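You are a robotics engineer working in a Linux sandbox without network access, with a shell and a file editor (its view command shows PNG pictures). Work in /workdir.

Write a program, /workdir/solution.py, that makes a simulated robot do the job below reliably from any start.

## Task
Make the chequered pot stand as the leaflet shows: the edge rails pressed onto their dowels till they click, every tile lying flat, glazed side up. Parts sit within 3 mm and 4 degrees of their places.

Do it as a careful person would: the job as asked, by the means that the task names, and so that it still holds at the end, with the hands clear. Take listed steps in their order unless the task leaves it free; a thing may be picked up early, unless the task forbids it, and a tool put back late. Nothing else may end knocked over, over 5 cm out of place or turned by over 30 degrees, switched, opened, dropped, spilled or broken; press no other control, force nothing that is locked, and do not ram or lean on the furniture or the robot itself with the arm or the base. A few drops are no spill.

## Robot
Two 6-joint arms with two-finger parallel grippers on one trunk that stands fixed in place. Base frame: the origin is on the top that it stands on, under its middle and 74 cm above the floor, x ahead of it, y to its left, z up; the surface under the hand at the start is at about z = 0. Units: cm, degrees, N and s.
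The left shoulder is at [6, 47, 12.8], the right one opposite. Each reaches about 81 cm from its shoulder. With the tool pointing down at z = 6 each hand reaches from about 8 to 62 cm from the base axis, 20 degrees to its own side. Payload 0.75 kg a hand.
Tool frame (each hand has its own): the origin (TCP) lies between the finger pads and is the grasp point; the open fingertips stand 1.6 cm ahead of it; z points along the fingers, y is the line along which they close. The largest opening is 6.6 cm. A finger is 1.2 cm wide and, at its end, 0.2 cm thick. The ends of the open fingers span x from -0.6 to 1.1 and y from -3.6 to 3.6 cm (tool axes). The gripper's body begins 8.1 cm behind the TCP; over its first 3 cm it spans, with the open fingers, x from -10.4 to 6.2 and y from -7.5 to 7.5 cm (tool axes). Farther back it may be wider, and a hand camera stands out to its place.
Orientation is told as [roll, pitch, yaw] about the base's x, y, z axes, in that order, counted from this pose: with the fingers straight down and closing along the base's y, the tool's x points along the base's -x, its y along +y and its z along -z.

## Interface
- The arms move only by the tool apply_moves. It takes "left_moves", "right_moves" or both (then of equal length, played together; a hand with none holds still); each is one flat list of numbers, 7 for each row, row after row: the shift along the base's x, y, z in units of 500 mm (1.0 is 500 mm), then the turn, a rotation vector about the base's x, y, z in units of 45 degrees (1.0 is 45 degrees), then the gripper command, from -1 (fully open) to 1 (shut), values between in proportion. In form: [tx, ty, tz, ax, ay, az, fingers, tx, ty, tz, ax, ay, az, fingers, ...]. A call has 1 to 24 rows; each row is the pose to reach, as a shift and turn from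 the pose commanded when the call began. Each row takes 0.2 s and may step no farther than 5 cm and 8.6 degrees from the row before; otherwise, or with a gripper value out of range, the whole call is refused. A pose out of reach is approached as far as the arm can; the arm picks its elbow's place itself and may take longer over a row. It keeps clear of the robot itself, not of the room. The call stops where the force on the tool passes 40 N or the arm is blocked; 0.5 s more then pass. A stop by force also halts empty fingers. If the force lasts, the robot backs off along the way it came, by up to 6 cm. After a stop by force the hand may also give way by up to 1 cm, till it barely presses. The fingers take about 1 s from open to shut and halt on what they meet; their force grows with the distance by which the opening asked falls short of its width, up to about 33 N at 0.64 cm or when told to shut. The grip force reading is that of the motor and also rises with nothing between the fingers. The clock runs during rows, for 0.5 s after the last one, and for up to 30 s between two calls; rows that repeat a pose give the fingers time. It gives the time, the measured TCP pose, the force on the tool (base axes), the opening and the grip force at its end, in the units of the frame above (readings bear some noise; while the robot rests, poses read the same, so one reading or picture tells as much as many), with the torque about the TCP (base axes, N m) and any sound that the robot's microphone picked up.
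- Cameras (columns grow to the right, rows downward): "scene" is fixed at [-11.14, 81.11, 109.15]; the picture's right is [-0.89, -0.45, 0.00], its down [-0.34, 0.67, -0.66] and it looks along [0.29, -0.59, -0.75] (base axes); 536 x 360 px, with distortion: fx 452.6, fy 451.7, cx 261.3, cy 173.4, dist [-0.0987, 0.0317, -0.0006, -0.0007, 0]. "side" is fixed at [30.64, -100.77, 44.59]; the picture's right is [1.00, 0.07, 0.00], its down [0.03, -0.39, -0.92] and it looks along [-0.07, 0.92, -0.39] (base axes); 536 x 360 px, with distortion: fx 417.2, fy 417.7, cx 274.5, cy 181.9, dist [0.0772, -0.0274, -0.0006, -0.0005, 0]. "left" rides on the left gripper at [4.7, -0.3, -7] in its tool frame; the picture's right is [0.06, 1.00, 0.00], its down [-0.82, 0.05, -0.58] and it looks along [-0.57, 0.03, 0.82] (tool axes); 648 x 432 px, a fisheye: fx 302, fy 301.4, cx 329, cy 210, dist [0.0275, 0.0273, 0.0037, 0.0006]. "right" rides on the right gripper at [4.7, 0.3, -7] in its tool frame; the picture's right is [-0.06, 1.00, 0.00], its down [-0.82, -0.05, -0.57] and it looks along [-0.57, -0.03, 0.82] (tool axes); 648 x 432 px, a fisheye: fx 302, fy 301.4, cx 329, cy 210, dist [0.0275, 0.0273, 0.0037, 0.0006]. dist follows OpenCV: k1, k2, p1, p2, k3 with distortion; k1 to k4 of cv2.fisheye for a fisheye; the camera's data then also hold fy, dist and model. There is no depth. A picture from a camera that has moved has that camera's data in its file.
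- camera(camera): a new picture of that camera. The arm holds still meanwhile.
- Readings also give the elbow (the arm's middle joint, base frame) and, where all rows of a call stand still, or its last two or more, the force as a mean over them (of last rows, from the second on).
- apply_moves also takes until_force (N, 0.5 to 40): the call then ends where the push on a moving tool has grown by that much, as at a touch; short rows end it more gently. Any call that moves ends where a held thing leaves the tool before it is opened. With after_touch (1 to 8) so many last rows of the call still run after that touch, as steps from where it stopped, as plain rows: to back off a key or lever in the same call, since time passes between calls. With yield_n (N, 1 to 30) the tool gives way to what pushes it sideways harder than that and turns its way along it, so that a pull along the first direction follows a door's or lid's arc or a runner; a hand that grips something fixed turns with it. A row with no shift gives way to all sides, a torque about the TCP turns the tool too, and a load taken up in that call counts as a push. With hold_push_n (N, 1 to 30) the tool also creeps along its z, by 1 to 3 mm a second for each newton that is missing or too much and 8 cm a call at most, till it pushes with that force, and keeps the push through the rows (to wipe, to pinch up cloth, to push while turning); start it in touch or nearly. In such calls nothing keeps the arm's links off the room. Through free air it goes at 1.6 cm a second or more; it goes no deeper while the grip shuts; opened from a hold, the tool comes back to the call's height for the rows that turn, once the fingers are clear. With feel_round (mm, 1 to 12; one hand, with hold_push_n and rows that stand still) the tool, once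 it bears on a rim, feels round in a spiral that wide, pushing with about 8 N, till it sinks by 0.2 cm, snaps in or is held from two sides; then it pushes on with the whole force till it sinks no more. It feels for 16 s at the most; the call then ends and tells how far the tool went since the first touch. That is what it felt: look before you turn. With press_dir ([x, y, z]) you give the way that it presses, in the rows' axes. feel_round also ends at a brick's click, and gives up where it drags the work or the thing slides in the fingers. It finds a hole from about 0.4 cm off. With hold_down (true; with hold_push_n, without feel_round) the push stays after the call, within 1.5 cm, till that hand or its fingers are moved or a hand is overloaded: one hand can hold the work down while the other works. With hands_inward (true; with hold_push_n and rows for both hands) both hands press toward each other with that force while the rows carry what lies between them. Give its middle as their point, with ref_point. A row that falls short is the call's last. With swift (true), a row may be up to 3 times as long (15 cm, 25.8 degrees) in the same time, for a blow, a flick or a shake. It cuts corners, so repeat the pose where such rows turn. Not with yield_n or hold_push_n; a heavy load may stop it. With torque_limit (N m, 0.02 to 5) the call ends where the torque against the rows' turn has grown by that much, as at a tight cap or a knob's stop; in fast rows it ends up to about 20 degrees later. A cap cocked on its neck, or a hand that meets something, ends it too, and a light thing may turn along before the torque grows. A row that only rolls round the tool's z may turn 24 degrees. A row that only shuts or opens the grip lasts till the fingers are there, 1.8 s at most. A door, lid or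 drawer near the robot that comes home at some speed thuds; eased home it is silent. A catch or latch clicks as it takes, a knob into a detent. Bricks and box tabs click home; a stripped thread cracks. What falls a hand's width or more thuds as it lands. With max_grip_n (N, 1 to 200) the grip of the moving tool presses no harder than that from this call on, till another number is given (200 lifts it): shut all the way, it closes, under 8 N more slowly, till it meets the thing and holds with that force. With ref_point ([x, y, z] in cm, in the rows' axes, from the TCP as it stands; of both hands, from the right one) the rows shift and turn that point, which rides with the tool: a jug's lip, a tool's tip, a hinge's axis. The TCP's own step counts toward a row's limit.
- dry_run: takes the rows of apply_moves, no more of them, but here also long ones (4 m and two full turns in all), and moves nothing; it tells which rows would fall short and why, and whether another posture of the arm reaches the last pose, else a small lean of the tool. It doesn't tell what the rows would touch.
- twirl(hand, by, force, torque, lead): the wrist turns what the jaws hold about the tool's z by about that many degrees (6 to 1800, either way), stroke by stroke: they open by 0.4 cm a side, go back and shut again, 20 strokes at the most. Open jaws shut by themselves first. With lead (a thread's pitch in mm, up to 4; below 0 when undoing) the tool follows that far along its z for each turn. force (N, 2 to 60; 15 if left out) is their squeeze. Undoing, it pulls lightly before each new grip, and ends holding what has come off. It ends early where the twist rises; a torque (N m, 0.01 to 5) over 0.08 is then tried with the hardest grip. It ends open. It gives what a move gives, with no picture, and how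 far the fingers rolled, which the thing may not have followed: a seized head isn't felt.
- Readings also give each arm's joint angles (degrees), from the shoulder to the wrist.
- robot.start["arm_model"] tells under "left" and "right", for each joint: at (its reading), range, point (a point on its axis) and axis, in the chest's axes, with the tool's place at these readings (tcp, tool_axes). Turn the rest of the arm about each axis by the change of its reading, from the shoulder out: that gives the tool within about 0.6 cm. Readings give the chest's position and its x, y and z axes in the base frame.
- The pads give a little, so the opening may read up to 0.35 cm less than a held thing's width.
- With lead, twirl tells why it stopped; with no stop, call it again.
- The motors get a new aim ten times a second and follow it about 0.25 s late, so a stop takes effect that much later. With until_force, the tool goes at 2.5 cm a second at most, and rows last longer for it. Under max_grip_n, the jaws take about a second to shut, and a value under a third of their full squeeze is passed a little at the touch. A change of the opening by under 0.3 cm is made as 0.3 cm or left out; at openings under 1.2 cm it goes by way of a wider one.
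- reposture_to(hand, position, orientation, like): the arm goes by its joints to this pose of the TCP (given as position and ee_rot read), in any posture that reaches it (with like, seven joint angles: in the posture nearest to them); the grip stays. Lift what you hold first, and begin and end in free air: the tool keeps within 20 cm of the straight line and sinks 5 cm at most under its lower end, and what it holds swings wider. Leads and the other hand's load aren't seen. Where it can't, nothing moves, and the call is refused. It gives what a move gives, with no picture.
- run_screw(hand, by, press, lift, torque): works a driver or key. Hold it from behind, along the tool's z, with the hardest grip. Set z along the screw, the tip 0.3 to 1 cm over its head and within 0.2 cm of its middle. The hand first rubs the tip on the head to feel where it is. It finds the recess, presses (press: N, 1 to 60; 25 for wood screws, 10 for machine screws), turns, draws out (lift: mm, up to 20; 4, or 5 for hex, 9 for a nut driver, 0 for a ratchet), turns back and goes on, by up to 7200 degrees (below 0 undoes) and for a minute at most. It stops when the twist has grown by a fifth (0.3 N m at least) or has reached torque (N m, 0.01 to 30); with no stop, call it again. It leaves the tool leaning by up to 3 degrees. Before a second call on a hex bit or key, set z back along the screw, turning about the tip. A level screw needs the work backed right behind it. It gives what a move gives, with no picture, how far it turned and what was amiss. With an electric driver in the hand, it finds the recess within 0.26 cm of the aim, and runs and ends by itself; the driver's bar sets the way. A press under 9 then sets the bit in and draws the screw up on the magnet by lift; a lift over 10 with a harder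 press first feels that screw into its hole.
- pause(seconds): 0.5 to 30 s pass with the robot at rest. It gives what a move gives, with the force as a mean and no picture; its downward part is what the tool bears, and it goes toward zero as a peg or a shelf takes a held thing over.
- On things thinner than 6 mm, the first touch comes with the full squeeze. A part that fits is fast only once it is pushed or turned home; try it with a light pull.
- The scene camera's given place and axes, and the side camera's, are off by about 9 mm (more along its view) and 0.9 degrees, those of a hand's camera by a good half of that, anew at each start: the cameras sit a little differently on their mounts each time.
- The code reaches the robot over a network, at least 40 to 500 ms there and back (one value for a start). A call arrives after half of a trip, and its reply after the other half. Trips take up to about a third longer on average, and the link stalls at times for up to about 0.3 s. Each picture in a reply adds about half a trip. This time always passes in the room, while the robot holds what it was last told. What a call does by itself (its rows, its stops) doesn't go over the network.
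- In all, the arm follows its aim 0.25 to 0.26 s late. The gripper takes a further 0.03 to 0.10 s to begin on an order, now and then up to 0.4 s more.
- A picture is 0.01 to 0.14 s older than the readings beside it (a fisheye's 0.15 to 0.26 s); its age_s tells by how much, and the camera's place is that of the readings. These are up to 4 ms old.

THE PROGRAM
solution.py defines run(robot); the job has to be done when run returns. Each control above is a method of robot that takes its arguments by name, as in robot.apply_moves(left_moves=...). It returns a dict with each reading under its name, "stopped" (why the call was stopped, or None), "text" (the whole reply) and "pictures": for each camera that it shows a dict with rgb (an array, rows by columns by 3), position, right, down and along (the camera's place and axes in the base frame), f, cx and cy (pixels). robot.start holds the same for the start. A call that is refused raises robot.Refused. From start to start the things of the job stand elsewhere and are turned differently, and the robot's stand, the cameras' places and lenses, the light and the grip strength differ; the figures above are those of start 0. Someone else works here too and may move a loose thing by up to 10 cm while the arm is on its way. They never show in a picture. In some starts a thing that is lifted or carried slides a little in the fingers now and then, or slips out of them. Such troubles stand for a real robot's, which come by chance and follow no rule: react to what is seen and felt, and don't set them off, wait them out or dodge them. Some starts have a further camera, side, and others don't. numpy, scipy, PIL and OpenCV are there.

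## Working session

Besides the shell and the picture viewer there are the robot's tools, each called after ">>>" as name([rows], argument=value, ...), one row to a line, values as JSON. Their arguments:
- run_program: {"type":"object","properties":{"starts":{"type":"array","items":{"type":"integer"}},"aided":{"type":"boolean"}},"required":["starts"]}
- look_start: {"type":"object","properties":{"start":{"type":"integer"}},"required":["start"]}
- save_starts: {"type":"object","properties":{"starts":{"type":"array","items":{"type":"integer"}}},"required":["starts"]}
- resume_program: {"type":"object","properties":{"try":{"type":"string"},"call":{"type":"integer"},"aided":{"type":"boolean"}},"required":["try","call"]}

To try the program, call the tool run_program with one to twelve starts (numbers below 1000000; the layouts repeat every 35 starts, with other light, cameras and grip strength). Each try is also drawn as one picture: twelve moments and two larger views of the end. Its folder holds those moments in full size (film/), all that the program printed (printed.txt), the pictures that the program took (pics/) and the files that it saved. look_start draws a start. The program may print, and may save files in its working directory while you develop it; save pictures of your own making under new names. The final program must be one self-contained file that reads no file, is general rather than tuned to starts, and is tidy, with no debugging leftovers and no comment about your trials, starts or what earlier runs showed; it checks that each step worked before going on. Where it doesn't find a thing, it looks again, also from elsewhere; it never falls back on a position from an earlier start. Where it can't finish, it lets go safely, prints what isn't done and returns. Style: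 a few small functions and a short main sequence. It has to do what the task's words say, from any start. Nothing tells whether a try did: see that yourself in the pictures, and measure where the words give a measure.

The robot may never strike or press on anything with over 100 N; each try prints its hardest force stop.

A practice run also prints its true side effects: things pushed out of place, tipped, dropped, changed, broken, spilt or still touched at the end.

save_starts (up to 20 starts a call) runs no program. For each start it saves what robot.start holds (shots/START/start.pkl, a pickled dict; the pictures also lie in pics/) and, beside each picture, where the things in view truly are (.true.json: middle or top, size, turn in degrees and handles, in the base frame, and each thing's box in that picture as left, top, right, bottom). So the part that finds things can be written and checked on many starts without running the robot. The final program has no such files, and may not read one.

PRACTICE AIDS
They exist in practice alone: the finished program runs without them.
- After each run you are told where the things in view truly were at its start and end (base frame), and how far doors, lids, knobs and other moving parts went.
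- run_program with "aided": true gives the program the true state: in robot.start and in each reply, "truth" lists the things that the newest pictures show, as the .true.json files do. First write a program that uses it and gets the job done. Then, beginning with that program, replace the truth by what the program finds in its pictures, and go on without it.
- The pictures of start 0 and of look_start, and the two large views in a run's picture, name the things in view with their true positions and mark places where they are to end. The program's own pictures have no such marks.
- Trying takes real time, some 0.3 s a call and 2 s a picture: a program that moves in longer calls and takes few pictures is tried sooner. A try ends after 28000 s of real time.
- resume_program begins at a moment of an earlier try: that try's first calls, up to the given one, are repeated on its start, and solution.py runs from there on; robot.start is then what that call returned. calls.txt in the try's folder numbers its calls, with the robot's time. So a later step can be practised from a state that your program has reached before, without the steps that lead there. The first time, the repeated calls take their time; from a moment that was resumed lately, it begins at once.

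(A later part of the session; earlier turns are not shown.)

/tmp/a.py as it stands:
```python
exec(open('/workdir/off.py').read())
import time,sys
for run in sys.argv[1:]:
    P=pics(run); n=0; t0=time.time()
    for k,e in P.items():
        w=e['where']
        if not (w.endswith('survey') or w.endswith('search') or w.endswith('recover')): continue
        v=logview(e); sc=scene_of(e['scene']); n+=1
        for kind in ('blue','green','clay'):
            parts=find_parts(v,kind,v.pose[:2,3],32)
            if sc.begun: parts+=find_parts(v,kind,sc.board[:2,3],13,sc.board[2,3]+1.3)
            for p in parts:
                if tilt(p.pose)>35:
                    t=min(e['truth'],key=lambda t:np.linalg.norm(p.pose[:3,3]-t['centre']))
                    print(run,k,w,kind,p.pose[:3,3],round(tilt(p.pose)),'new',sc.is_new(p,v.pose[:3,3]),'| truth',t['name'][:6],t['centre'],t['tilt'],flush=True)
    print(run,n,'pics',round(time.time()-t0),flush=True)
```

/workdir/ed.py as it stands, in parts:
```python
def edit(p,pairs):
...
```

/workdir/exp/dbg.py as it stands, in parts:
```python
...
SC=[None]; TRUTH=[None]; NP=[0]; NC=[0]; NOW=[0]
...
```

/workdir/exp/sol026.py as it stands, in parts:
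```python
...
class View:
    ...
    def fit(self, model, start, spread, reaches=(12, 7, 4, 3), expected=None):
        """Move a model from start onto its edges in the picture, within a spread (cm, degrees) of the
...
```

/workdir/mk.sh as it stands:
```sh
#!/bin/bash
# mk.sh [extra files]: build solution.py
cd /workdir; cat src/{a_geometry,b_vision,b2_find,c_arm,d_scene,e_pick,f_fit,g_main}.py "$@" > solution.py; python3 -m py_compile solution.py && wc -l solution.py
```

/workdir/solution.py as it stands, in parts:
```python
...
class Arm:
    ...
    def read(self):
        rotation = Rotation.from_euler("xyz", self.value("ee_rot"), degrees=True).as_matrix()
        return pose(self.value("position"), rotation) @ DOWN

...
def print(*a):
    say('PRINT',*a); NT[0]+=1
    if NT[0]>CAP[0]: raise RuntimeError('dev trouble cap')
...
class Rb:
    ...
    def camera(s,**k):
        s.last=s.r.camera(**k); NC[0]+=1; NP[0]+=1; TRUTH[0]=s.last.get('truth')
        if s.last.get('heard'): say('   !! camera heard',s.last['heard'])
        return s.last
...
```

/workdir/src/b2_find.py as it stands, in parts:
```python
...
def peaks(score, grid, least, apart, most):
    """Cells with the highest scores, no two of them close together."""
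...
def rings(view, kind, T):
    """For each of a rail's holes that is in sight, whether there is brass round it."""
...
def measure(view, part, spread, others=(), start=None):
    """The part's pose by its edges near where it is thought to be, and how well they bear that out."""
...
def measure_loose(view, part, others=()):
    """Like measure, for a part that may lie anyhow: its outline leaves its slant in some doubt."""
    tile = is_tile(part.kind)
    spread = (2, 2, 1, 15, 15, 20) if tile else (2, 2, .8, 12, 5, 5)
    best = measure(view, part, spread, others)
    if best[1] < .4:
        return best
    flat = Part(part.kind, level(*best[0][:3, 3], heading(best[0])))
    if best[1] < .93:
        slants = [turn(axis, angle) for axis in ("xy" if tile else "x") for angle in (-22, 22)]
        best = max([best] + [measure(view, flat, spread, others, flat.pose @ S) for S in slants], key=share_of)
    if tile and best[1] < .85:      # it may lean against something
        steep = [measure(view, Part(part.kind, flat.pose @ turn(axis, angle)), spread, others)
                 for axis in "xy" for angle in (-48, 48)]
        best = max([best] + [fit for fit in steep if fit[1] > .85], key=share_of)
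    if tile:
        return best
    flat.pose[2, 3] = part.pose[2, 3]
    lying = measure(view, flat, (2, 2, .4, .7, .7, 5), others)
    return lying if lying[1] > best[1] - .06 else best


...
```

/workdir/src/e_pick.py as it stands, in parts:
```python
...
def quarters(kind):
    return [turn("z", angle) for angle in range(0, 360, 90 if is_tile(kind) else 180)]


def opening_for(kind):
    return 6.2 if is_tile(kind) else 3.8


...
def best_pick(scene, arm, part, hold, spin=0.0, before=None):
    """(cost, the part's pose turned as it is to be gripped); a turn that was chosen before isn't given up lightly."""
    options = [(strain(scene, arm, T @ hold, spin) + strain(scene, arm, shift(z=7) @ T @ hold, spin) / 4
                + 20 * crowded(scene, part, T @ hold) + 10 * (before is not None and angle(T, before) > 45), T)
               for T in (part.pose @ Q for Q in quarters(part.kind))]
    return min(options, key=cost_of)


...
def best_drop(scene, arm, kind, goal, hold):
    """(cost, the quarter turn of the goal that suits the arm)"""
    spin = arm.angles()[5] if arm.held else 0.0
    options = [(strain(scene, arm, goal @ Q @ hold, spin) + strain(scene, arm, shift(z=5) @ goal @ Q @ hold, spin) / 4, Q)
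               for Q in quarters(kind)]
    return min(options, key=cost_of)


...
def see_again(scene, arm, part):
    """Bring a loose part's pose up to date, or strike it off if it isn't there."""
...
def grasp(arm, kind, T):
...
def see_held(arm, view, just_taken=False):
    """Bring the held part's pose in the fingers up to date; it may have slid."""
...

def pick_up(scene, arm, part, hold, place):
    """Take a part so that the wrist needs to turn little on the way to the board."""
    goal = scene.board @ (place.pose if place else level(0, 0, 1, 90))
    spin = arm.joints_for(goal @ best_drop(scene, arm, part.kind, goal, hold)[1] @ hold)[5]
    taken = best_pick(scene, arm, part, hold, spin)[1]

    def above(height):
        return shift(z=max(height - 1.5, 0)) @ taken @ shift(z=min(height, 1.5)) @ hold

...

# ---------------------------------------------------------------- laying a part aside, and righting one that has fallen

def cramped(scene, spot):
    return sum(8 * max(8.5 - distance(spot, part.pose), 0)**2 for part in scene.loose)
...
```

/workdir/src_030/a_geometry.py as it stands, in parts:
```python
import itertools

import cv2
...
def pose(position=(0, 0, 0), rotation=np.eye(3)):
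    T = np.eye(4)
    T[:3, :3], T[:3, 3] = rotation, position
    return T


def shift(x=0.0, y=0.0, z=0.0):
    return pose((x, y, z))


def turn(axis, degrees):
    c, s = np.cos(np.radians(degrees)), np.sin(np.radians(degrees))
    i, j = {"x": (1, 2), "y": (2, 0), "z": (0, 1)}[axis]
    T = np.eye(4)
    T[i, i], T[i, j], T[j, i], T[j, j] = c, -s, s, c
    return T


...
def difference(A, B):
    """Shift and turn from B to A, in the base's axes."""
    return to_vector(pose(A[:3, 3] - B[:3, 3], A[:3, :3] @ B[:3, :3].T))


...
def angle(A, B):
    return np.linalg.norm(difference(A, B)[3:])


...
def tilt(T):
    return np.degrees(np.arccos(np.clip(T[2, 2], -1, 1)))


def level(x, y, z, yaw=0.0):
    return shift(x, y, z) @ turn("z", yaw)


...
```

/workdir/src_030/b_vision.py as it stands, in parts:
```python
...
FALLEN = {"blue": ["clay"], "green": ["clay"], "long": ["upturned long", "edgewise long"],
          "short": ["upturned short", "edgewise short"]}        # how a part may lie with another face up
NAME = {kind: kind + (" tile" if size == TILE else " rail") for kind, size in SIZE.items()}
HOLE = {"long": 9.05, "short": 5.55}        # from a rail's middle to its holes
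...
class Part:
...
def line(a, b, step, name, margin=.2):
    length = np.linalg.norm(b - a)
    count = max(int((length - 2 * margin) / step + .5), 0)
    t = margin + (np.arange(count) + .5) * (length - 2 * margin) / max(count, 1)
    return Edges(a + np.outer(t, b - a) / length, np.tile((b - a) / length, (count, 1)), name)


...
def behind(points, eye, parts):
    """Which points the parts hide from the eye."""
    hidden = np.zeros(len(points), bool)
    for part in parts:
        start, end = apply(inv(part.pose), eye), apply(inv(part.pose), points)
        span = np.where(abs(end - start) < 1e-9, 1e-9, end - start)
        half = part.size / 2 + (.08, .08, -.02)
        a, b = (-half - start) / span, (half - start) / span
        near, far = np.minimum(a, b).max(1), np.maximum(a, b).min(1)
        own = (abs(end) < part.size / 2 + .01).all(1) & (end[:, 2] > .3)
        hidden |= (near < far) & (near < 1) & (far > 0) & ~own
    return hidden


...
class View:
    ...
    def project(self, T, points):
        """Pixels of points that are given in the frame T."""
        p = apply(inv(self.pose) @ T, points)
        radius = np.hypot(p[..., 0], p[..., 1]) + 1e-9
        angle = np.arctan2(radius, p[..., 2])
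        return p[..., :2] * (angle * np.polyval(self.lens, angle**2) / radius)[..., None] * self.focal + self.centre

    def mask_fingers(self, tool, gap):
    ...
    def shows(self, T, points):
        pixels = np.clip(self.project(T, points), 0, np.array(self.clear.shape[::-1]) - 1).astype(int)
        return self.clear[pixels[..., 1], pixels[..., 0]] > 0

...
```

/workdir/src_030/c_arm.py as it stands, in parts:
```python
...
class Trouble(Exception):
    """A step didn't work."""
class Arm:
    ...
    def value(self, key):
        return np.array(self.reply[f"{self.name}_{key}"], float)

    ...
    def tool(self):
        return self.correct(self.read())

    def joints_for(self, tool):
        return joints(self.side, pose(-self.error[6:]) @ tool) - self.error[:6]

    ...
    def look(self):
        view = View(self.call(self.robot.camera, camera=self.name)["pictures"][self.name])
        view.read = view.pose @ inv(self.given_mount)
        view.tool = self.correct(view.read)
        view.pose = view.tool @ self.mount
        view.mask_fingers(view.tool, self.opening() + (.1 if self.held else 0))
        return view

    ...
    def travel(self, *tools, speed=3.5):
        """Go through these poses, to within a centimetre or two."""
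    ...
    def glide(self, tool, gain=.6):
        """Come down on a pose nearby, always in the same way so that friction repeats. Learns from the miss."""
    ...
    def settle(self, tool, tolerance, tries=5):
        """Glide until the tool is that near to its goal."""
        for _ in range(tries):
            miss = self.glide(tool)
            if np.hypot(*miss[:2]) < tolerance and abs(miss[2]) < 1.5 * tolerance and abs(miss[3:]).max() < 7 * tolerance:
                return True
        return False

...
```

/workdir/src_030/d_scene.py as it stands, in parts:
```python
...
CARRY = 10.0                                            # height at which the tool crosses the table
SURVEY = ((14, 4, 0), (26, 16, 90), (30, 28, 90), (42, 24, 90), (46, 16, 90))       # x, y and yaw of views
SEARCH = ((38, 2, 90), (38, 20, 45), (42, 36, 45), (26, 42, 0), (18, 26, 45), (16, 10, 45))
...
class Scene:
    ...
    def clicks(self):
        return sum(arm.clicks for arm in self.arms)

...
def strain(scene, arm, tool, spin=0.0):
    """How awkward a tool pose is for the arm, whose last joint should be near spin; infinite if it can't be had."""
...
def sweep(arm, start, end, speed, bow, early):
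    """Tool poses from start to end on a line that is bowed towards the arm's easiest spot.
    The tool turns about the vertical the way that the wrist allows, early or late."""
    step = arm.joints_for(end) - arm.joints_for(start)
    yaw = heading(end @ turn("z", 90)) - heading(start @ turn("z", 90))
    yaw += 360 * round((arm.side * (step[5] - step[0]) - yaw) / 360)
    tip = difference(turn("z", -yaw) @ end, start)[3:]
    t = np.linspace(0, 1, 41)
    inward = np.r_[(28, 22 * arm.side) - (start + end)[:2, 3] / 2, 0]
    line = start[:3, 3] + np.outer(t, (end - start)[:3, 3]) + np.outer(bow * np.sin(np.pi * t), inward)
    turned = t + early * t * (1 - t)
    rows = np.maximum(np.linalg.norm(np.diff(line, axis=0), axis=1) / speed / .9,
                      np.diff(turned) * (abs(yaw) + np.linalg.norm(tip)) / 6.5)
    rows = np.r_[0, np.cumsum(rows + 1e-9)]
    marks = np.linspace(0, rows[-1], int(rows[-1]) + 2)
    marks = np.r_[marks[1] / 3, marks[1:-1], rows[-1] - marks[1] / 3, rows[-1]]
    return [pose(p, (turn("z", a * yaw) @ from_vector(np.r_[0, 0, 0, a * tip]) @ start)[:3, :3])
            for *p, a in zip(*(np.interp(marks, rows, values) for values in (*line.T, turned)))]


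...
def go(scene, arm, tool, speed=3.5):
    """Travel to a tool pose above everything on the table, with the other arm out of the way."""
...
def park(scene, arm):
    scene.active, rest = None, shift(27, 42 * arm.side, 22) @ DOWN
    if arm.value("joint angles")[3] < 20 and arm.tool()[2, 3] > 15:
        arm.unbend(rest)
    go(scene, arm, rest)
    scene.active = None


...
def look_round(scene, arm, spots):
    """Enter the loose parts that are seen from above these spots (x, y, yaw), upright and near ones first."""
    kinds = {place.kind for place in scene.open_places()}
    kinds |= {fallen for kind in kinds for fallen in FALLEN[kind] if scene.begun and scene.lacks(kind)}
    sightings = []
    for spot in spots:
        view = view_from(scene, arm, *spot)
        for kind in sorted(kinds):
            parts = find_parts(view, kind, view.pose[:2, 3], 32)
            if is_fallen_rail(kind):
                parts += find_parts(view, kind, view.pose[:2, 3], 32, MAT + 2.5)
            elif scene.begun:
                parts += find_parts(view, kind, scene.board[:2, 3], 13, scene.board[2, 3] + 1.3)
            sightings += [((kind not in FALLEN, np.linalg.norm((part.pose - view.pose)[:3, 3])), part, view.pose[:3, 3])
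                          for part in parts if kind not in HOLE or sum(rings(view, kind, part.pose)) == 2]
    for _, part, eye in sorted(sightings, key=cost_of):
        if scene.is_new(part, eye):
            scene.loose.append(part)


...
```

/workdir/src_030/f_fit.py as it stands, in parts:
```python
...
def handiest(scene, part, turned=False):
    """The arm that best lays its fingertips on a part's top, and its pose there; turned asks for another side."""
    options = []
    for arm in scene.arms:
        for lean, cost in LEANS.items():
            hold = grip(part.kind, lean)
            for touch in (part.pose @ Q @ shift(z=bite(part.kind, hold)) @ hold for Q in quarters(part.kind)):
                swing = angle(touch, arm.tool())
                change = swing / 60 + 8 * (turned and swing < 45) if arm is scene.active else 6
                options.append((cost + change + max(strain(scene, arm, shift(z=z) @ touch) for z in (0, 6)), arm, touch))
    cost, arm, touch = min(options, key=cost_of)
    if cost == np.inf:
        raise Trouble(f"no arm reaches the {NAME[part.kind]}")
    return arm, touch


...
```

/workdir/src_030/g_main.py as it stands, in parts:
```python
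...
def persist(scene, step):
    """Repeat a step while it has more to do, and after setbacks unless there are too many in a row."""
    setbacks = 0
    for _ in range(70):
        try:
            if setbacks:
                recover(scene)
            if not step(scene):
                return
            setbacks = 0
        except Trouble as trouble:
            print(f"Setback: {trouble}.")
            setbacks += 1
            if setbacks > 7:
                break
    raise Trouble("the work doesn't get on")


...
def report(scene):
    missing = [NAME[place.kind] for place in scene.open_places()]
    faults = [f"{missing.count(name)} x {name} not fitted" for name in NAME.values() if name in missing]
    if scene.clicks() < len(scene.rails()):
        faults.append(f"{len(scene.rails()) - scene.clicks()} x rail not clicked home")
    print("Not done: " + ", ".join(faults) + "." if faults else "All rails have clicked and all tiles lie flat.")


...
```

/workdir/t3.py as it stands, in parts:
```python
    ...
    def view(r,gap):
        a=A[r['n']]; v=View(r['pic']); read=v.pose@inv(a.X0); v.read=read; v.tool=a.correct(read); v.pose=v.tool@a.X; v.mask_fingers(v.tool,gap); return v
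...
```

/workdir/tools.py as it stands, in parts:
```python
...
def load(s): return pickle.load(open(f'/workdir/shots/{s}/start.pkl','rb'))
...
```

```bash
cd /workdir; python3 - <<'E'
from ed import edit
edit('b2_find.py',[("""    if tile and best[1] < .85:      # it may lean against something
        steep = [measure(view, Part(part.kind, flat.pose @ turn(axis, angle)), spread, others)
                 for axis in "xy" for angle in (-48, 48)]
        best = max([best] + [fit for fit in steep if fit[1] > .85], key=share_of)
""","""    if tile and best[1] < .8:       # it may lean against something
        steep = [measure(view, Part(part.kind, flat.pose @ turn(axis, angle)), spread, others)
                 for axis in "xy" for angle in (-48, 48)]
        best = max([best] + [fit for fit in steep if fit[1] > max(.88, best[1] + .15)], key=share_of)
""")])
E
(python3 /tmp/a.py 031_start62 029_start40 029_start41 031_start65 029_start47 029_start48 029_start10 029_start31 029_start34 > /tmp/o1.txt &  python3 /tmp/a.py 031_start64 031_start66 029_start44 030_start5{0,1,2,3,4,5,6,7,8,9} > /tmp/o2.txt; wait); cat /tmp/o1.txt /tmp/o2.txt | cut -c1-150
```

```text
031_start62 14 pics 7
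029_start40 82 search green [20.39  8.65  1.37] 64 new False | truth green  [20.2, 8.1, 1.8] 0
029_start40 21 pics 9
029_start41 10 pics 3
031_start65 84 search blue [41.48 -7.1   3.98] 39 new False | truth blue t [41.9, -7.5, 3.4] 0
031_start65 125 recover green [ 25.23 -11.98   2.77] 44 new True | truth green  [25.4, -11.7, 3.3] 45
031_start65 125 recover green [ 25.23 -11.96   2.89] 44 new True | truth green  [25.4, -11.7, 3.3] 45
031_start65 136 search green [ 25.37 -11.48   2.55] 42 new True | truth green  [25.3, -11.7, 3.2] 44
031_start65 136 search green [ 25.08 -12.02   3.31] 47 new True | truth green  [25.3, -11.7, 3.2] 44
031_start65 139 recover green [ 25.12 -11.89   3.12] 44 new True | truth green  [25.3, -11.7, 3.2] 44
031_start65 144 search green [ 25.38 -11.44   2.54] 41 new True | truth green  [25.3, -11.7, 3.2] 44
031_start65 144 search green [ 25.08 -11.99   3.28] 47 new True | truth green  [25.3, -11.7, 3.2] 44
031_start65 147 recover green [ 25.11 -11.89   3.09] 44 new True | truth green  [25.3, -11.7, 3.2] 44
031_start65 152 search green [ 25.41 -11.44   2.53] 41 new True | truth green  [25.3, -11.7, 3.2] 44
031_start65 152 search green [ 25.12 -11.99   3.29] 47 new True | truth green  [25.3, -11.7, 3.2] 44
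031_start65 155 recover green [ 25.11 -11.91   3.05] 44 new True | truth green  [25.3, -11.7, 3.2] 44
031_start65 160 search green [ 25.37 -11.48   2.58] 42 new True | truth green  [25.3, -11.7, 3.2] 44
031_start65 160 search green [ 25.08 -12.01   3.3 ] 47 new True | truth green  [25.3, -11.7, 3.2] 44
031_start65 163 recover green [ 25.08 -11.92   3.02] 44 new True | truth green  [25.3, -11.7, 3.2] 44
031_start65 168 search green [ 25.4  -11.46   2.61] 41 new True | truth green  [25.3, -11.7, 3.2] 44
031_start65 168 search green [ 25.11 -12.     3.35] 47 new True | truth green  [25.3, -11.7, 3.2] 44
031_start65 171 recover green [ 25.12 -11.92   3.08] 44 new True | truth green  [25.3, -11.7, 3.2] 44
031_start65 176 search green [ 25.35 -11.54   2.68] 42 new True | truth green  [25.3, -11.7, 3.2] 44
031_start65 176 search green [ 25.07 -12.06   3.39] 47 new True | truth green  [25.3, -11.7, 3.2] 44
031_start65 179 recover green [ 25.12 -11.91   3.09] 44 new True | truth green  [25.3, -11.7, 3.2] 44
031_start65 184 search green [ 25.4  -11.48   2.57] 42 new True | truth green  [25.3, -11.7, 3.2] 44
031_start65 184 search green [ 25.1  -12.01   3.31] 47 new True | truth green  [25.3, -11.7, 3.2] 44
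031_start65 187 recover green [ 25.11 -11.88   3.1 ] 44 new True | truth green  [25.3, -11.7, 3.2] 44
031_start65 191 search green [ 25.   -10.98   2.59] 44 new True | truth green  [25.3, -11.7, 3.2] 44
031_start65 192 search green [ 25.43 -11.47   2.54] 41 new True | truth green  [25.3, -11.7, 3.2] 44
031_start65 192 search green [ 25.14 -12.     3.29] 47 new True | truth green  [25.3, -11.7, 3.2] 44
031_start65 62 pics 42
029_start47 12 pics 4
029_start48 12 pics 2
029_start10 12 pics 4
029_start31 11 pics 3
029_start34 10 pics 2
031_start64 129 search blue [41.59 -6.85  3.87] 44 new False | truth blue t [41.8, -7.6, 3.4] 0
031_start64 15 pics 8
031_start66 15 pics 7
029_start44 10 survey blue [16.44 20.05  0.88] 43 new True | truth blue t [16.2, 19.6, 1.2] 12
029_start44 11 pics 3
030_start50 31 pics 15
030_start51 13 pics 3
030_start52 21 pics 8
030_start53 12 pics 3
030_start54 12 pics 4
030_start55 19 pics 4
030_start56 12 pics 2
030_start57 13 pics 3
030_start58 13 pics 3
030_start59 37 pics 13
```

```bash
cd /workdir; python3 - <<'E'
from ed import edit
edit('d_scene.py',[("""            sightings += [((kind not in FALLEN, np.linalg.norm((part.pose - view.pose)[:3, 3])), part, view.pose[:3, 3])
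                          for part in parts if kind not in HOLE or sum(rings(view, kind, part.pose)) == 2]
""","""            for part in parts:
                rank = kind not in FALLEN, tilt(part.pose) > 35, np.linalg.norm((part.pose - view.pose)[:3, 3])
                if kind not in HOLE or sum(rings(view, kind, part.pose)) == 2:
                    sightings.append((rank, part, view.pose[:3, 3]))
""")])
E
cat > exp/res.py <<'E'
# resume from a snapshot
RES=('031_start65',510)
CAP[:]=[14,4000]
def _resume(robot):
    st=[e for e in pickle.load(open(f'/workdir/runs/{RES[0]}/log.pkl','rb')) if e['tag']=='pic' and e['call']==RES[1]][0]['scene']
    sc=Scene.__new__(Scene); sc.begun=True; sc.board=st['board']; sc.mistaken=[]; sc.mat=st['mat']; sc.unchecked=[]
    sc.loose=[Part(*p) for p in st['loose']]; sc.fitted=[Part(*p) for p in st['fitted']]; sc.arms=[]; sc.active=None
    for n,d in st['arms'].items():
        a=Arm.__new__(Arm); a.__dict__.update(d); a.held=d['held'] and Part(*d['held']); a.robot=robot; a.reply=robot.start; sc.arms.append(a)
        if n==st['active']: sc.active=a
    SC[0]=sc
    look_round(sc,sc.active,[(27,-12,45)])
    for step in (assemble,withdraw): persist(sc,step)
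    report(sc)
_run=_resume
E
./mk.sh exp/dbg.py exp/res.py
```

```text
1833 solution.py
```

>>> resume_program(try="031_start65", call=509, aided=true)

```text
start 65: the program ran to its end; ended at 1058 s after 57 calls; force stops 0; side effects: none; picture: runs/032_start65/film.png
truly, at the start (base frame, cm): blue tile middle [19.2, 6.1, 1.8], turned -76.0 degrees; green tile middle [35.4, 30.2, 1.8], turned -51.0 degrees; blue tile middle [22.5, -11.1, 1.8], turned -93.0 degrees; green tile middle [22.4, -24.4, 1.8], turned 20.0 degrees; blue tile middle [35.6, 22.3, 1.8], turned -178.0 degrees; green tile middle [41.9, -49.0, 1.8], turned 180.0 degrees; blue tile middle [33.6, -45.9, 1.8], turned 24.0 degrees; green tile middle [17.9, 15.6, 1.5], turned 111.0 degrees; blue tile middle [32.5, 15.5, 1.8], turned -91.0 degrees; green tile middle [32.5, -29.5, 1.8], turned -92.0 degrees; blue tile middle [9.3, -27.0, 0.6], turned -170.0 degrees; green tile middle [17.6, 36.5, 1.3], turned 151.0 degrees; long edge rail middle [41.5, 22.8, 1.8], turned -90.0 degrees; long edge rail middle [47.0, 22.8, 1.8], turned -90.0 degrees; short edge rail middle [41.5, -37.0, 1.8], turned 0.0 degrees; short edge rail middle [47.0, -37.0, 1.8], turned 0.0 degrees
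truly, at the end (base frame, cm): blue tile middle [41.8, 2.8, 3.4], turned -90.0 degrees; green tile middle [31.4, -2.5, 3.4], turned -90.0 degrees; blue tile middle [31.3, -7.7, 3.4], turned -90.0 degrees; green tile middle [31.4, -12.8, 3.4], turned 0.0 degrees; blue tile middle [31.3, 2.8, 3.4], turned -180.0 degrees; green tile middle [36.6, -7.6, 3.4], turned -90.0 degrees; blue tile middle [41.8, -7.6, 3.4], turned 90.0 degrees; green tile middle [36.6, 2.8, 3.4], turned -179.0 degrees; blue tile middle [36.5, -2.4, 3.4], turned 90.0 degrees; green tile middle [41.7, -12.8, 3.4], turned -90.0 degrees; blue tile middle [36.5, -12.9, 3.4], turned -180.0 degrees; green tile middle [41.8, -2.4, 3.4], turned -90.0 degrees; long edge rail middle [27.7, -5.0, 3.4], turned -90.0 degrees; long edge rail middle [45.5, -5.0, 3.4], turned -90.0 degrees; short edge rail middle [36.6, 6.5, 3.4], turned 90.0 degrees; short edge rail middle [36.6, -16.5, 3.4], turned 90.0 degrees
```

```bash
cd /workdir; cut -c1-200 runs/032_start65/out.txt
```

```text
[2 959.2]  look_round right [ 27 -12  45] {'green': 2}
[2 959.2] JOB right green [ 32.12 -29.81   1.72] tilt 5 -> [ 5.2 -7.8] lean 20 x 0.9
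[12 977.9]   held pic 4 tilt was 0 [-0.06 -0.01  0.06 -0.11  0.02 -0.01] bite 0.66 4.69
[14 981.7]   board pic 5 0.9 [-0.05  0.27  0.16 -0.07 -0.01 -0.07]
[21 999.5]   lined [-0.02  0.    0.05  0.09 -0.02  0.27]
[22 1000.5]   sink True steps 1 depth 0.2 [-0.05 -0.02 -0.23] [ -8.5 -10.5   0.3]
[27 1005.4]   inspect pic 7 [-0.09  0.02 -0.01 -0.09  0.02  0.34] truth green [41.7, -12.8, 3.4] yaw -90.0 tilt 0
[27 1005.4] JOB right green [ 25.22 -11.92   3.15] tilt 45 -> [ 0.  -2.6] lean 20 x 0.9
[37 1024.9]   held pic 10 tilt was 44 [-0.08 -0.    0.1   0.39 -1.18 -0.03] bite 0.72 4.69
[43 1037.3]   held changed pic 12 [-0.01 -0.    0.11 -0.02  1.84  0.05]
[44 1040.3]   lined [ 0.01  0.01  0.04 -0.12 -0.11  0.3 ]
[46 1042.3]   sink True steps 2 depth 0.1 [-0.09  0.03 -0.1 ] [1.2 1.3 3.4]
[51 1047.3]   inspect pic 13 [-0.    0.01  0.    0.08  0.04 -0.16] truth green [36.6, -7.6, 3.4] yaw -90.0 tilt 0
[53 1048.6]   inspect pic 14 [-0.01  0.01  0.    0.05  0.06 -0.13] truth green [36.6, -7.6, 3.4] yaw -90.0 tilt 0
[55 1051.2]   inspect pic 15 [-0.07  0.1  -0.    0.03  0.    0.  ] truth green [41.7, -12.8, 3.4] yaw -90.0 tilt 0
[57 1058.0] PRINT All rails have clicked and all tiles lie flat.
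[57 1058.0] END cpu 4
```

```bash
cd /workdir; ./mk.sh; awk 'length>120{print FILENAME":"FNR": "length": "$0}' src/*.py; python3 - <<'E'
import ast,collections,re
src=open('/workdir/solution.py').read(); t=ast.parse(src)
loads=collections.Counter()
for n in ast.walk(t):
    if isinstance(n,ast.Name) and isinstance(n.ctx,ast.Load): loads[n.id]+=1
    if isinstance(n,ast.Attribute) and isinstance(n.ctx,ast.Load): loads[n.attr]+=1
defs=[]
for n in t.body:
    if isinstance(n,(ast.FunctionDef,ast.ClassDef)): defs.append(n.name)
    if isinstance(n,ast.ClassDef): defs+=[m.name for m in n.body if isinstance(m,ast.FunctionDef)]
    if isinstance(n,ast.Assign): defs+=[m.id for m in ast.walk(n.targets[0]) if isinstance(m,ast.Name)]
    if isinstance(n,(ast.Import,ast.ImportFrom)): defs+=[a.asname or a.name for a in n.names]
print('unused',[d for d in defs if not loads[d] and not d.startswith('__')])
print('dups',[d for d,c in collections.Counter(defs).items() if c>1])
import builtins
for f in ast.walk(t):
    if isinstance(f,ast.FunctionDef):
        st={n.id for n in ast.walk(f) if isinstance(n,ast.Name) and isinstance(n.ctx,ast.Store)}|{a.arg for a in f.args.args}
        ld={n.id for n in ast.walk(f) if isinstance(n,ast.Name) and isinstance(n.ctx,ast.Load)}
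        u=st-ld-{'_','self'}
        if u: print(f.name,'unused local',u)
        sh=st&set(defs)&{n.name for n in t.body if isinstance(n,ast.FunctionDef)}
        if sh: print(f.name,'shadows',sh)
        if f.end_lineno-f.lineno>28: print(f.name,'long',f.end_lineno-f.lineno)
attrs={n.attr for n in ast.walk(t) if isinstance(n,ast.Attribute) and isinstance(n.ctx,ast.Store)}
print('unused attrs',[a for a in attrs if not loads[a]])
E
```

```text
1722 solution.py
src/b2_find.py:57: 123:     return [level(*grid[c], yaws[scores[(slice(None),) + c].argmax()]) for c in peaks(scores.max(0), grid, .25, 2.5, most)]
src/b2_find.py:108: 121:     if part.kind in HOLE and share < .9:        # a rib beside the rail may have drawn its outline off, but not its rings
src/b_vision.py:239: 126:         return float(np.mean(np.minimum(2 * sure, 1) * (np.linalg.norm(found - self.project(T, edges.points), axis=1) < 1.4)))
src/b_vision.py:253: 124:         seen = self.shows(np.eye(4), grid) & (np.linalg.norm(grid - self.pose[:3, 3], axis=2) < 2.4 * (self.pose[2, 3] - z))
src/c_arm.py:99: 124:             rows = int(max(np.linalg.norm(step[:3]) / speed, np.linalg.norm(step[3:]) / 7.5, abs(goal - q).max() / 7.5)) + 1
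src/c_arm.py:127: 122:             if np.hypot(*miss[:2]) < tolerance and abs(miss[2]) < 1.5 * tolerance and abs(miss[3:]).max() < 7 * tolerance:
src/d_scene.py:247: 127:             for dx, dy, height, yaw, lean in ((0, 5, 18, 90, 20), (1, 4, 10, 90, 22), (-3, 5, 12, 45, 15), (-5, 6, 13, 0, 10)):
src/e_pick.py:68: 122:     options = [(strain(scene, arm, goal @ Q @ hold, spin) + strain(scene, arm, shift(z=5) @ goal @ Q @ hold, spin) / 4, Q)
src/e_pick.py:146: 122:         slid = [measure(view, part, 1.5 * give + (1, 0, 1, 0, 20, 0), start=part.pose @ shift(x, 0, z) @ turn("y", angle))
src/e_pick.py:291: 124:     return max(((part, share * (tilt(part.pose) < 47) * (1 - tilt(part.pose) / 400)) for part, share in fits), key=share_of)
src/f_fit.py:85: 121:                 options.append((cost + change + max(strain(scene, arm, shift(z=z) @ touch) for z in (0, 6)), arm, touch))
unused ['run']
dups ['__init__']
measure_loose shadows {'angle'}
sweep shadows {'line'}
quarters shadows {'angle'}
see_held shadows {'angle'}
pick_up long 37
handiest shadows {'swing'}
project shadows {'angle'}
unused attrs []
```

```bash
cd /workdir; python3 - <<'E'
from ed import edit
edit('b2_find.py',[
("""    return [level(*grid[c], yaws[scores[(slice(None),) + c].argmax()]) for c in peaks(scores.max(0), grid, .25, 2.5, most)]
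""","""    return [level(*grid[i, j], yaws[scores[:, i, j].argmax()]) for i, j in peaks(scores.max(0), grid, .25, 2.5, most)]
"""),
("""    if part.kind in HOLE and share < .9:        # a rib beside the rail may have drawn its outline off, but not its rings
""","""    if part.kind in HOLE and share < .9:    # a rib beside the rail may draw its outline off, but not its rings
"""),
("""[turn(axis, angle) for axis in ("xy" if tile else "x") for angle in (-22, 22)]""","""[turn(axis, slant) for axis in ("xy" if tile else "x") for slant in (-22, 22)]"""),
("""flat.pose @ turn(axis, angle)), spread, others)
                 for axis in "xy" for angle in (-48, 48)]""","""flat.pose @ turn(axis, slant)), spread, others)
                 for axis in "xy" for slant in (-48, 48)]"""),
])
edit('b_vision.py',[
("""        return float(np.mean(np.minimum(2 * sure, 1) * (np.linalg.norm(found - self.project(T, edges.points), axis=1) < 1.4)))
""","""        near = np.linalg.norm(found - self.project(T, edges.points), axis=1) < 1.4
        return float(np.mean(np.minimum(2 * sure, 1) * near))
"""),
("""        seen = self.shows(np.eye(4), grid) & (np.linalg.norm(grid - self.pose[:3, 3], axis=2) < 2.4 * (self.pose[2, 3] - z))
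""","""        near = np.linalg.norm(grid - self.pose[:3, 3], axis=2) < 2.4 * (self.pose[2, 3] - z)
        seen = near & self.shows(np.eye(4), grid)
"""),
("""        angle = np.arctan2(radius, p[..., 2])
        return p[..., :2] * (angle * np.polyval(self.lens, angle**2) / radius)[..., None] * self.focal + self.centre
""","""        theta = np.arctan2(radius, p[..., 2])
        return p[..., :2] * (theta * np.polyval(self.lens, theta**2) / radius)[..., None] * self.focal + self.centre
"""),
])
edit('c_arm.py',[
("""            rows = int(max(np.linalg.norm(step[:3]) / speed, np.linalg.norm(step[3:]) / 7.5, abs(goal - q).max() / 7.5)) + 1
""","""            turned = max(np.linalg.norm(step[3:]), abs(goal - q).max())
            rows = int(max(np.linalg.norm(step[:3]) / speed, turned / 7.5)) + 1
"""),
("""            if np.hypot(*miss[:2]) < tolerance and abs(miss[2]) < 1.5 * tolerance and abs(miss[3:]).max() < 7 * tolerance:
""","""            if max(np.hypot(*miss[:2]), abs(miss[2]) / 1.5, abs(miss[3:]).max() / 7) < tolerance:
"""),
])
edit('d_scene.py',[
("""            for dx, dy, height, yaw, lean in ((0, 5, 18, 90, 20), (1, 4, 10, 90, 22), (-3, 5, 12, 45, 15), (-5, 6, 13, 0, 10)):
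""","""            for dx, dy, height, yaw, lean in BOARD_VIEWS:
"""),
("""SURVEY = ((14""","""BOARD_VIEWS = ((0, 5, 18, 90, 20), (1, 4, 10, 90, 22), (-3, 5, 12, 45, 15), (-5, 6, 13, 0, 10))
SURVEY = ((14"""),
("""    line = start[:3, 3] + np.outer(t""","""    path = start[:3, 3] + np.outer(t"""),
("np.diff(line, axis=0)","np.diff(path, axis=0)"),
("(*line.T, turned)","(*path.T, turned)"),
])
edit('e_pick.py',[
("""    options = [(strain(scene, arm, goal @ Q @ hold, spin) + strain(scene, arm, shift(z=5) @ goal @ Q @ hold, spin) / 4, Q)
               for Q in quarters(kind)]
""","""    options = [(strain(scene, arm, goal @ Q @ hold, spin)
                + strain(scene, arm, shift(z=5) @ goal @ Q @ hold, spin) / 4, Q) for Q in quarters(kind)]
"""),
("""        slid = [measure(view, part, 1.5 * give + (1, 0, 1, 0, 20, 0), start=part.pose @ shift(x, 0, z) @ turn("y", angle))
                for x in (-.6, 0, .6) for z in (0, -.4) for angle in (-12, 0, 12)]
""","""        starts = [part.pose @ shift(x, 0, z) @ turn("y", slant)
                  for x in (-.6, 0, .6) for z in (0, -.4) for slant in (-12, 0, 12)]
        slid = [measure(view, part, 1.5 * give + (1, 0, 1, 0, 20, 0), start=start) for start in starts]
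"""),
("""    return max(((part, share * (tilt(part.pose) < 47) * (1 - tilt(part.pose) / 400)) for part, share in fits), key=share_of)
""","""    fits = [(part, share * (tilt(part.pose) < 47) * (1 - tilt(part.pose) / 400)) for part, share in fits]
    return max(fits, key=share_of)
"""),
("""[turn("z", angle) for angle in range(0""","""[turn("z", yaw) for yaw in range(0"""),
])
edit('f_fit.py',[
("""                swing = angle(touch, arm.tool())
                change = swing / 60 + 8 * (turned and swing < 45) if arm is scene.active else 6
                options.append((cost + change + max(strain(scene, arm, shift(z=z) @ touch) for z in (0, 6)), arm, touch))
""","""                twist = angle(touch, arm.tool())
                change = twist / 60 + 8 * (turned and twist < 45) if arm is scene.active else 6
                worst = max(strain(scene, arm, shift(z=z) @ touch) for z in (0, 6))
                options.append((cost + change + worst, arm, touch))
"""),
])
edit('a_geometry.py',[("import itertools\n",'''"""Assemble the chequered pot stand in the leaflet's order: long rails, short rails, blue tiles, green tiles.

Both arms first look at the board to learn how their readings err, and then at the loose parts. Each part is
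found, taken, steered over its place and checked there with the hand's camera. A rail is pressed until it clicks.
"""
import itertools
''')])
E
./mk.sh; awk 'length>120{print FILENAME":"FNR": "length}' src/*.py; grep -n -i -E 'trial|start [0-9]|debug|truth|open\(|pickle' solution.py; sed -n '/^CARRY/,/^ERROR_SPREAD/p' solution.py
```

```text
1734 solution.py
CARRY = 10.0                                            # height at which the tool crosses the table
BOARD_VIEWS = ((0, 5, 18, 90, 20), (1, 4, 10, 90, 22), (-3, 5, 12, 45, 15), (-5, 6, 13, 0, 10))
SURVEY = ((14, 4, 0), (26, 16, 90), (30, 28, 90), (42, 24, 90), (46, 16, 90))       # x, y and yaw of views
SEARCH = ((38, 2, 90), (38, 20, 45), (42, 36, 45), (26, 42, 0), (18, 26, 45), (16, 10, 45))
ERROR_SPREAD = (1.2, .5, .5, 3, 1.3, 2.5, .6, .6, .6)   # how far readings err: six joints and a shift
```

```bash
cd /workdir; python3 - <<'E'
from ed import edit
edit('d_scene.py',[
("""BOARD_VIEWS = ((0, 5, 18, 90, 20), (1, 4, 10, 90, 22), (-3, 5, 12, 45, 15), (-5, 6, 13, 0, 10))
""","""BOARD_VIEWS = ((0, 5, 18, 90, 20), (1, 4, 10, 90, 22),  # x and y from the board, height, yaw and lean
               (-3, 5, 12, 45, 15), (-5, 6, 13, 0, 10))
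"""),
("    scene.active, rest = None, shift(27","    scene.active, rest = arm, shift(27"),
])
edit('g_main.py',[("            if setbacks:\n","            if setbacks and scene.active:\n")])
edit('e_pick.py',[(("def pick_up(","\n\n# ---------------------------------------------------------------- laying"),'''def above_part(T, hold, height):
    """The tool's pose on its way down to a part; the last stretch is square to the part's face."""
    return shift(z=max(height - 1.5, 0)) @ T @ shift(z=min(height, 1.5)) @ hold


def aim_at(scene, arm, part, hold, spin, before):
    see_again(scene, arm, part)
    cost, T = best_pick(scene, arm, part, hold, spin, before)
    if cost == np.inf:
        raise Trouble(f"the {NAME[part.kind]} lies awkwardly")
    return T


def approach(scene, arm, part, hold, spin):
    """Bring the open fingers round a part, looking again on the way down. Returns its pose as it will be gripped."""
    T = best_pick(scene, arm, part, hold, spin)[1]
    arm.gap = opening_for(part.kind)
    for _ in range(3):
        go(scene, arm, above_part(T, hold, 6))
        T = aim_at(scene, arm, part, hold, spin, T)
        if angle(above_part(T, hold, 6), arm.tool()) < 12:
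            break
    arm.glide(above_part(T, hold, 2.6), .9)
    for _ in range(3):
        arm.glide(above_part(T, hold, 1.5))
        T = aim_at(scene, arm, part, hold, spin, T)
        miss = difference(above_part(T, hold, 1.5), arm.tool())
        if np.linalg.norm(miss[:3]) < .7 and np.linalg.norm(miss[3:]) < 6:
            break
        go(scene, arm, above_part(T, hold, 3.5))
    if not arm.settle(T @ hold, .16, 3) and arm.value("force")[2] > 12:
        arm.shunned.append(arm.tool())
        raise Trouble(f"something beside the {NAME[part.kind]} is in the way")
    return T


def pick_up(scene, arm, part, hold, place):
    """Take a part so that the wrist needs to turn little on the way to the board."""
    goal = scene.board @ (place.pose if place else level(0, 0, 1, 90))
    spin = arm.joints_for(goal @ best_drop(scene, arm, part.kind, goal, hold)[1] @ hold)[5]
    arm.origin, scene.begun = approach(scene, arm, part, hold, spin), True
    scene.loose.remove(part)
    grasp(arm, part.kind, arm.origin)
    arm.travel(shift(z=4.5) @ arm.tool(), speed=1.5)
    see_held(arm, arm.look(), True)
''')])
E
./mk.sh; awk 'length>120{print FILENAME":"FNR": "length}' src/*.py; rm -rf src_033; cp -r src src_033
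```

```text
1742 solution.py
```

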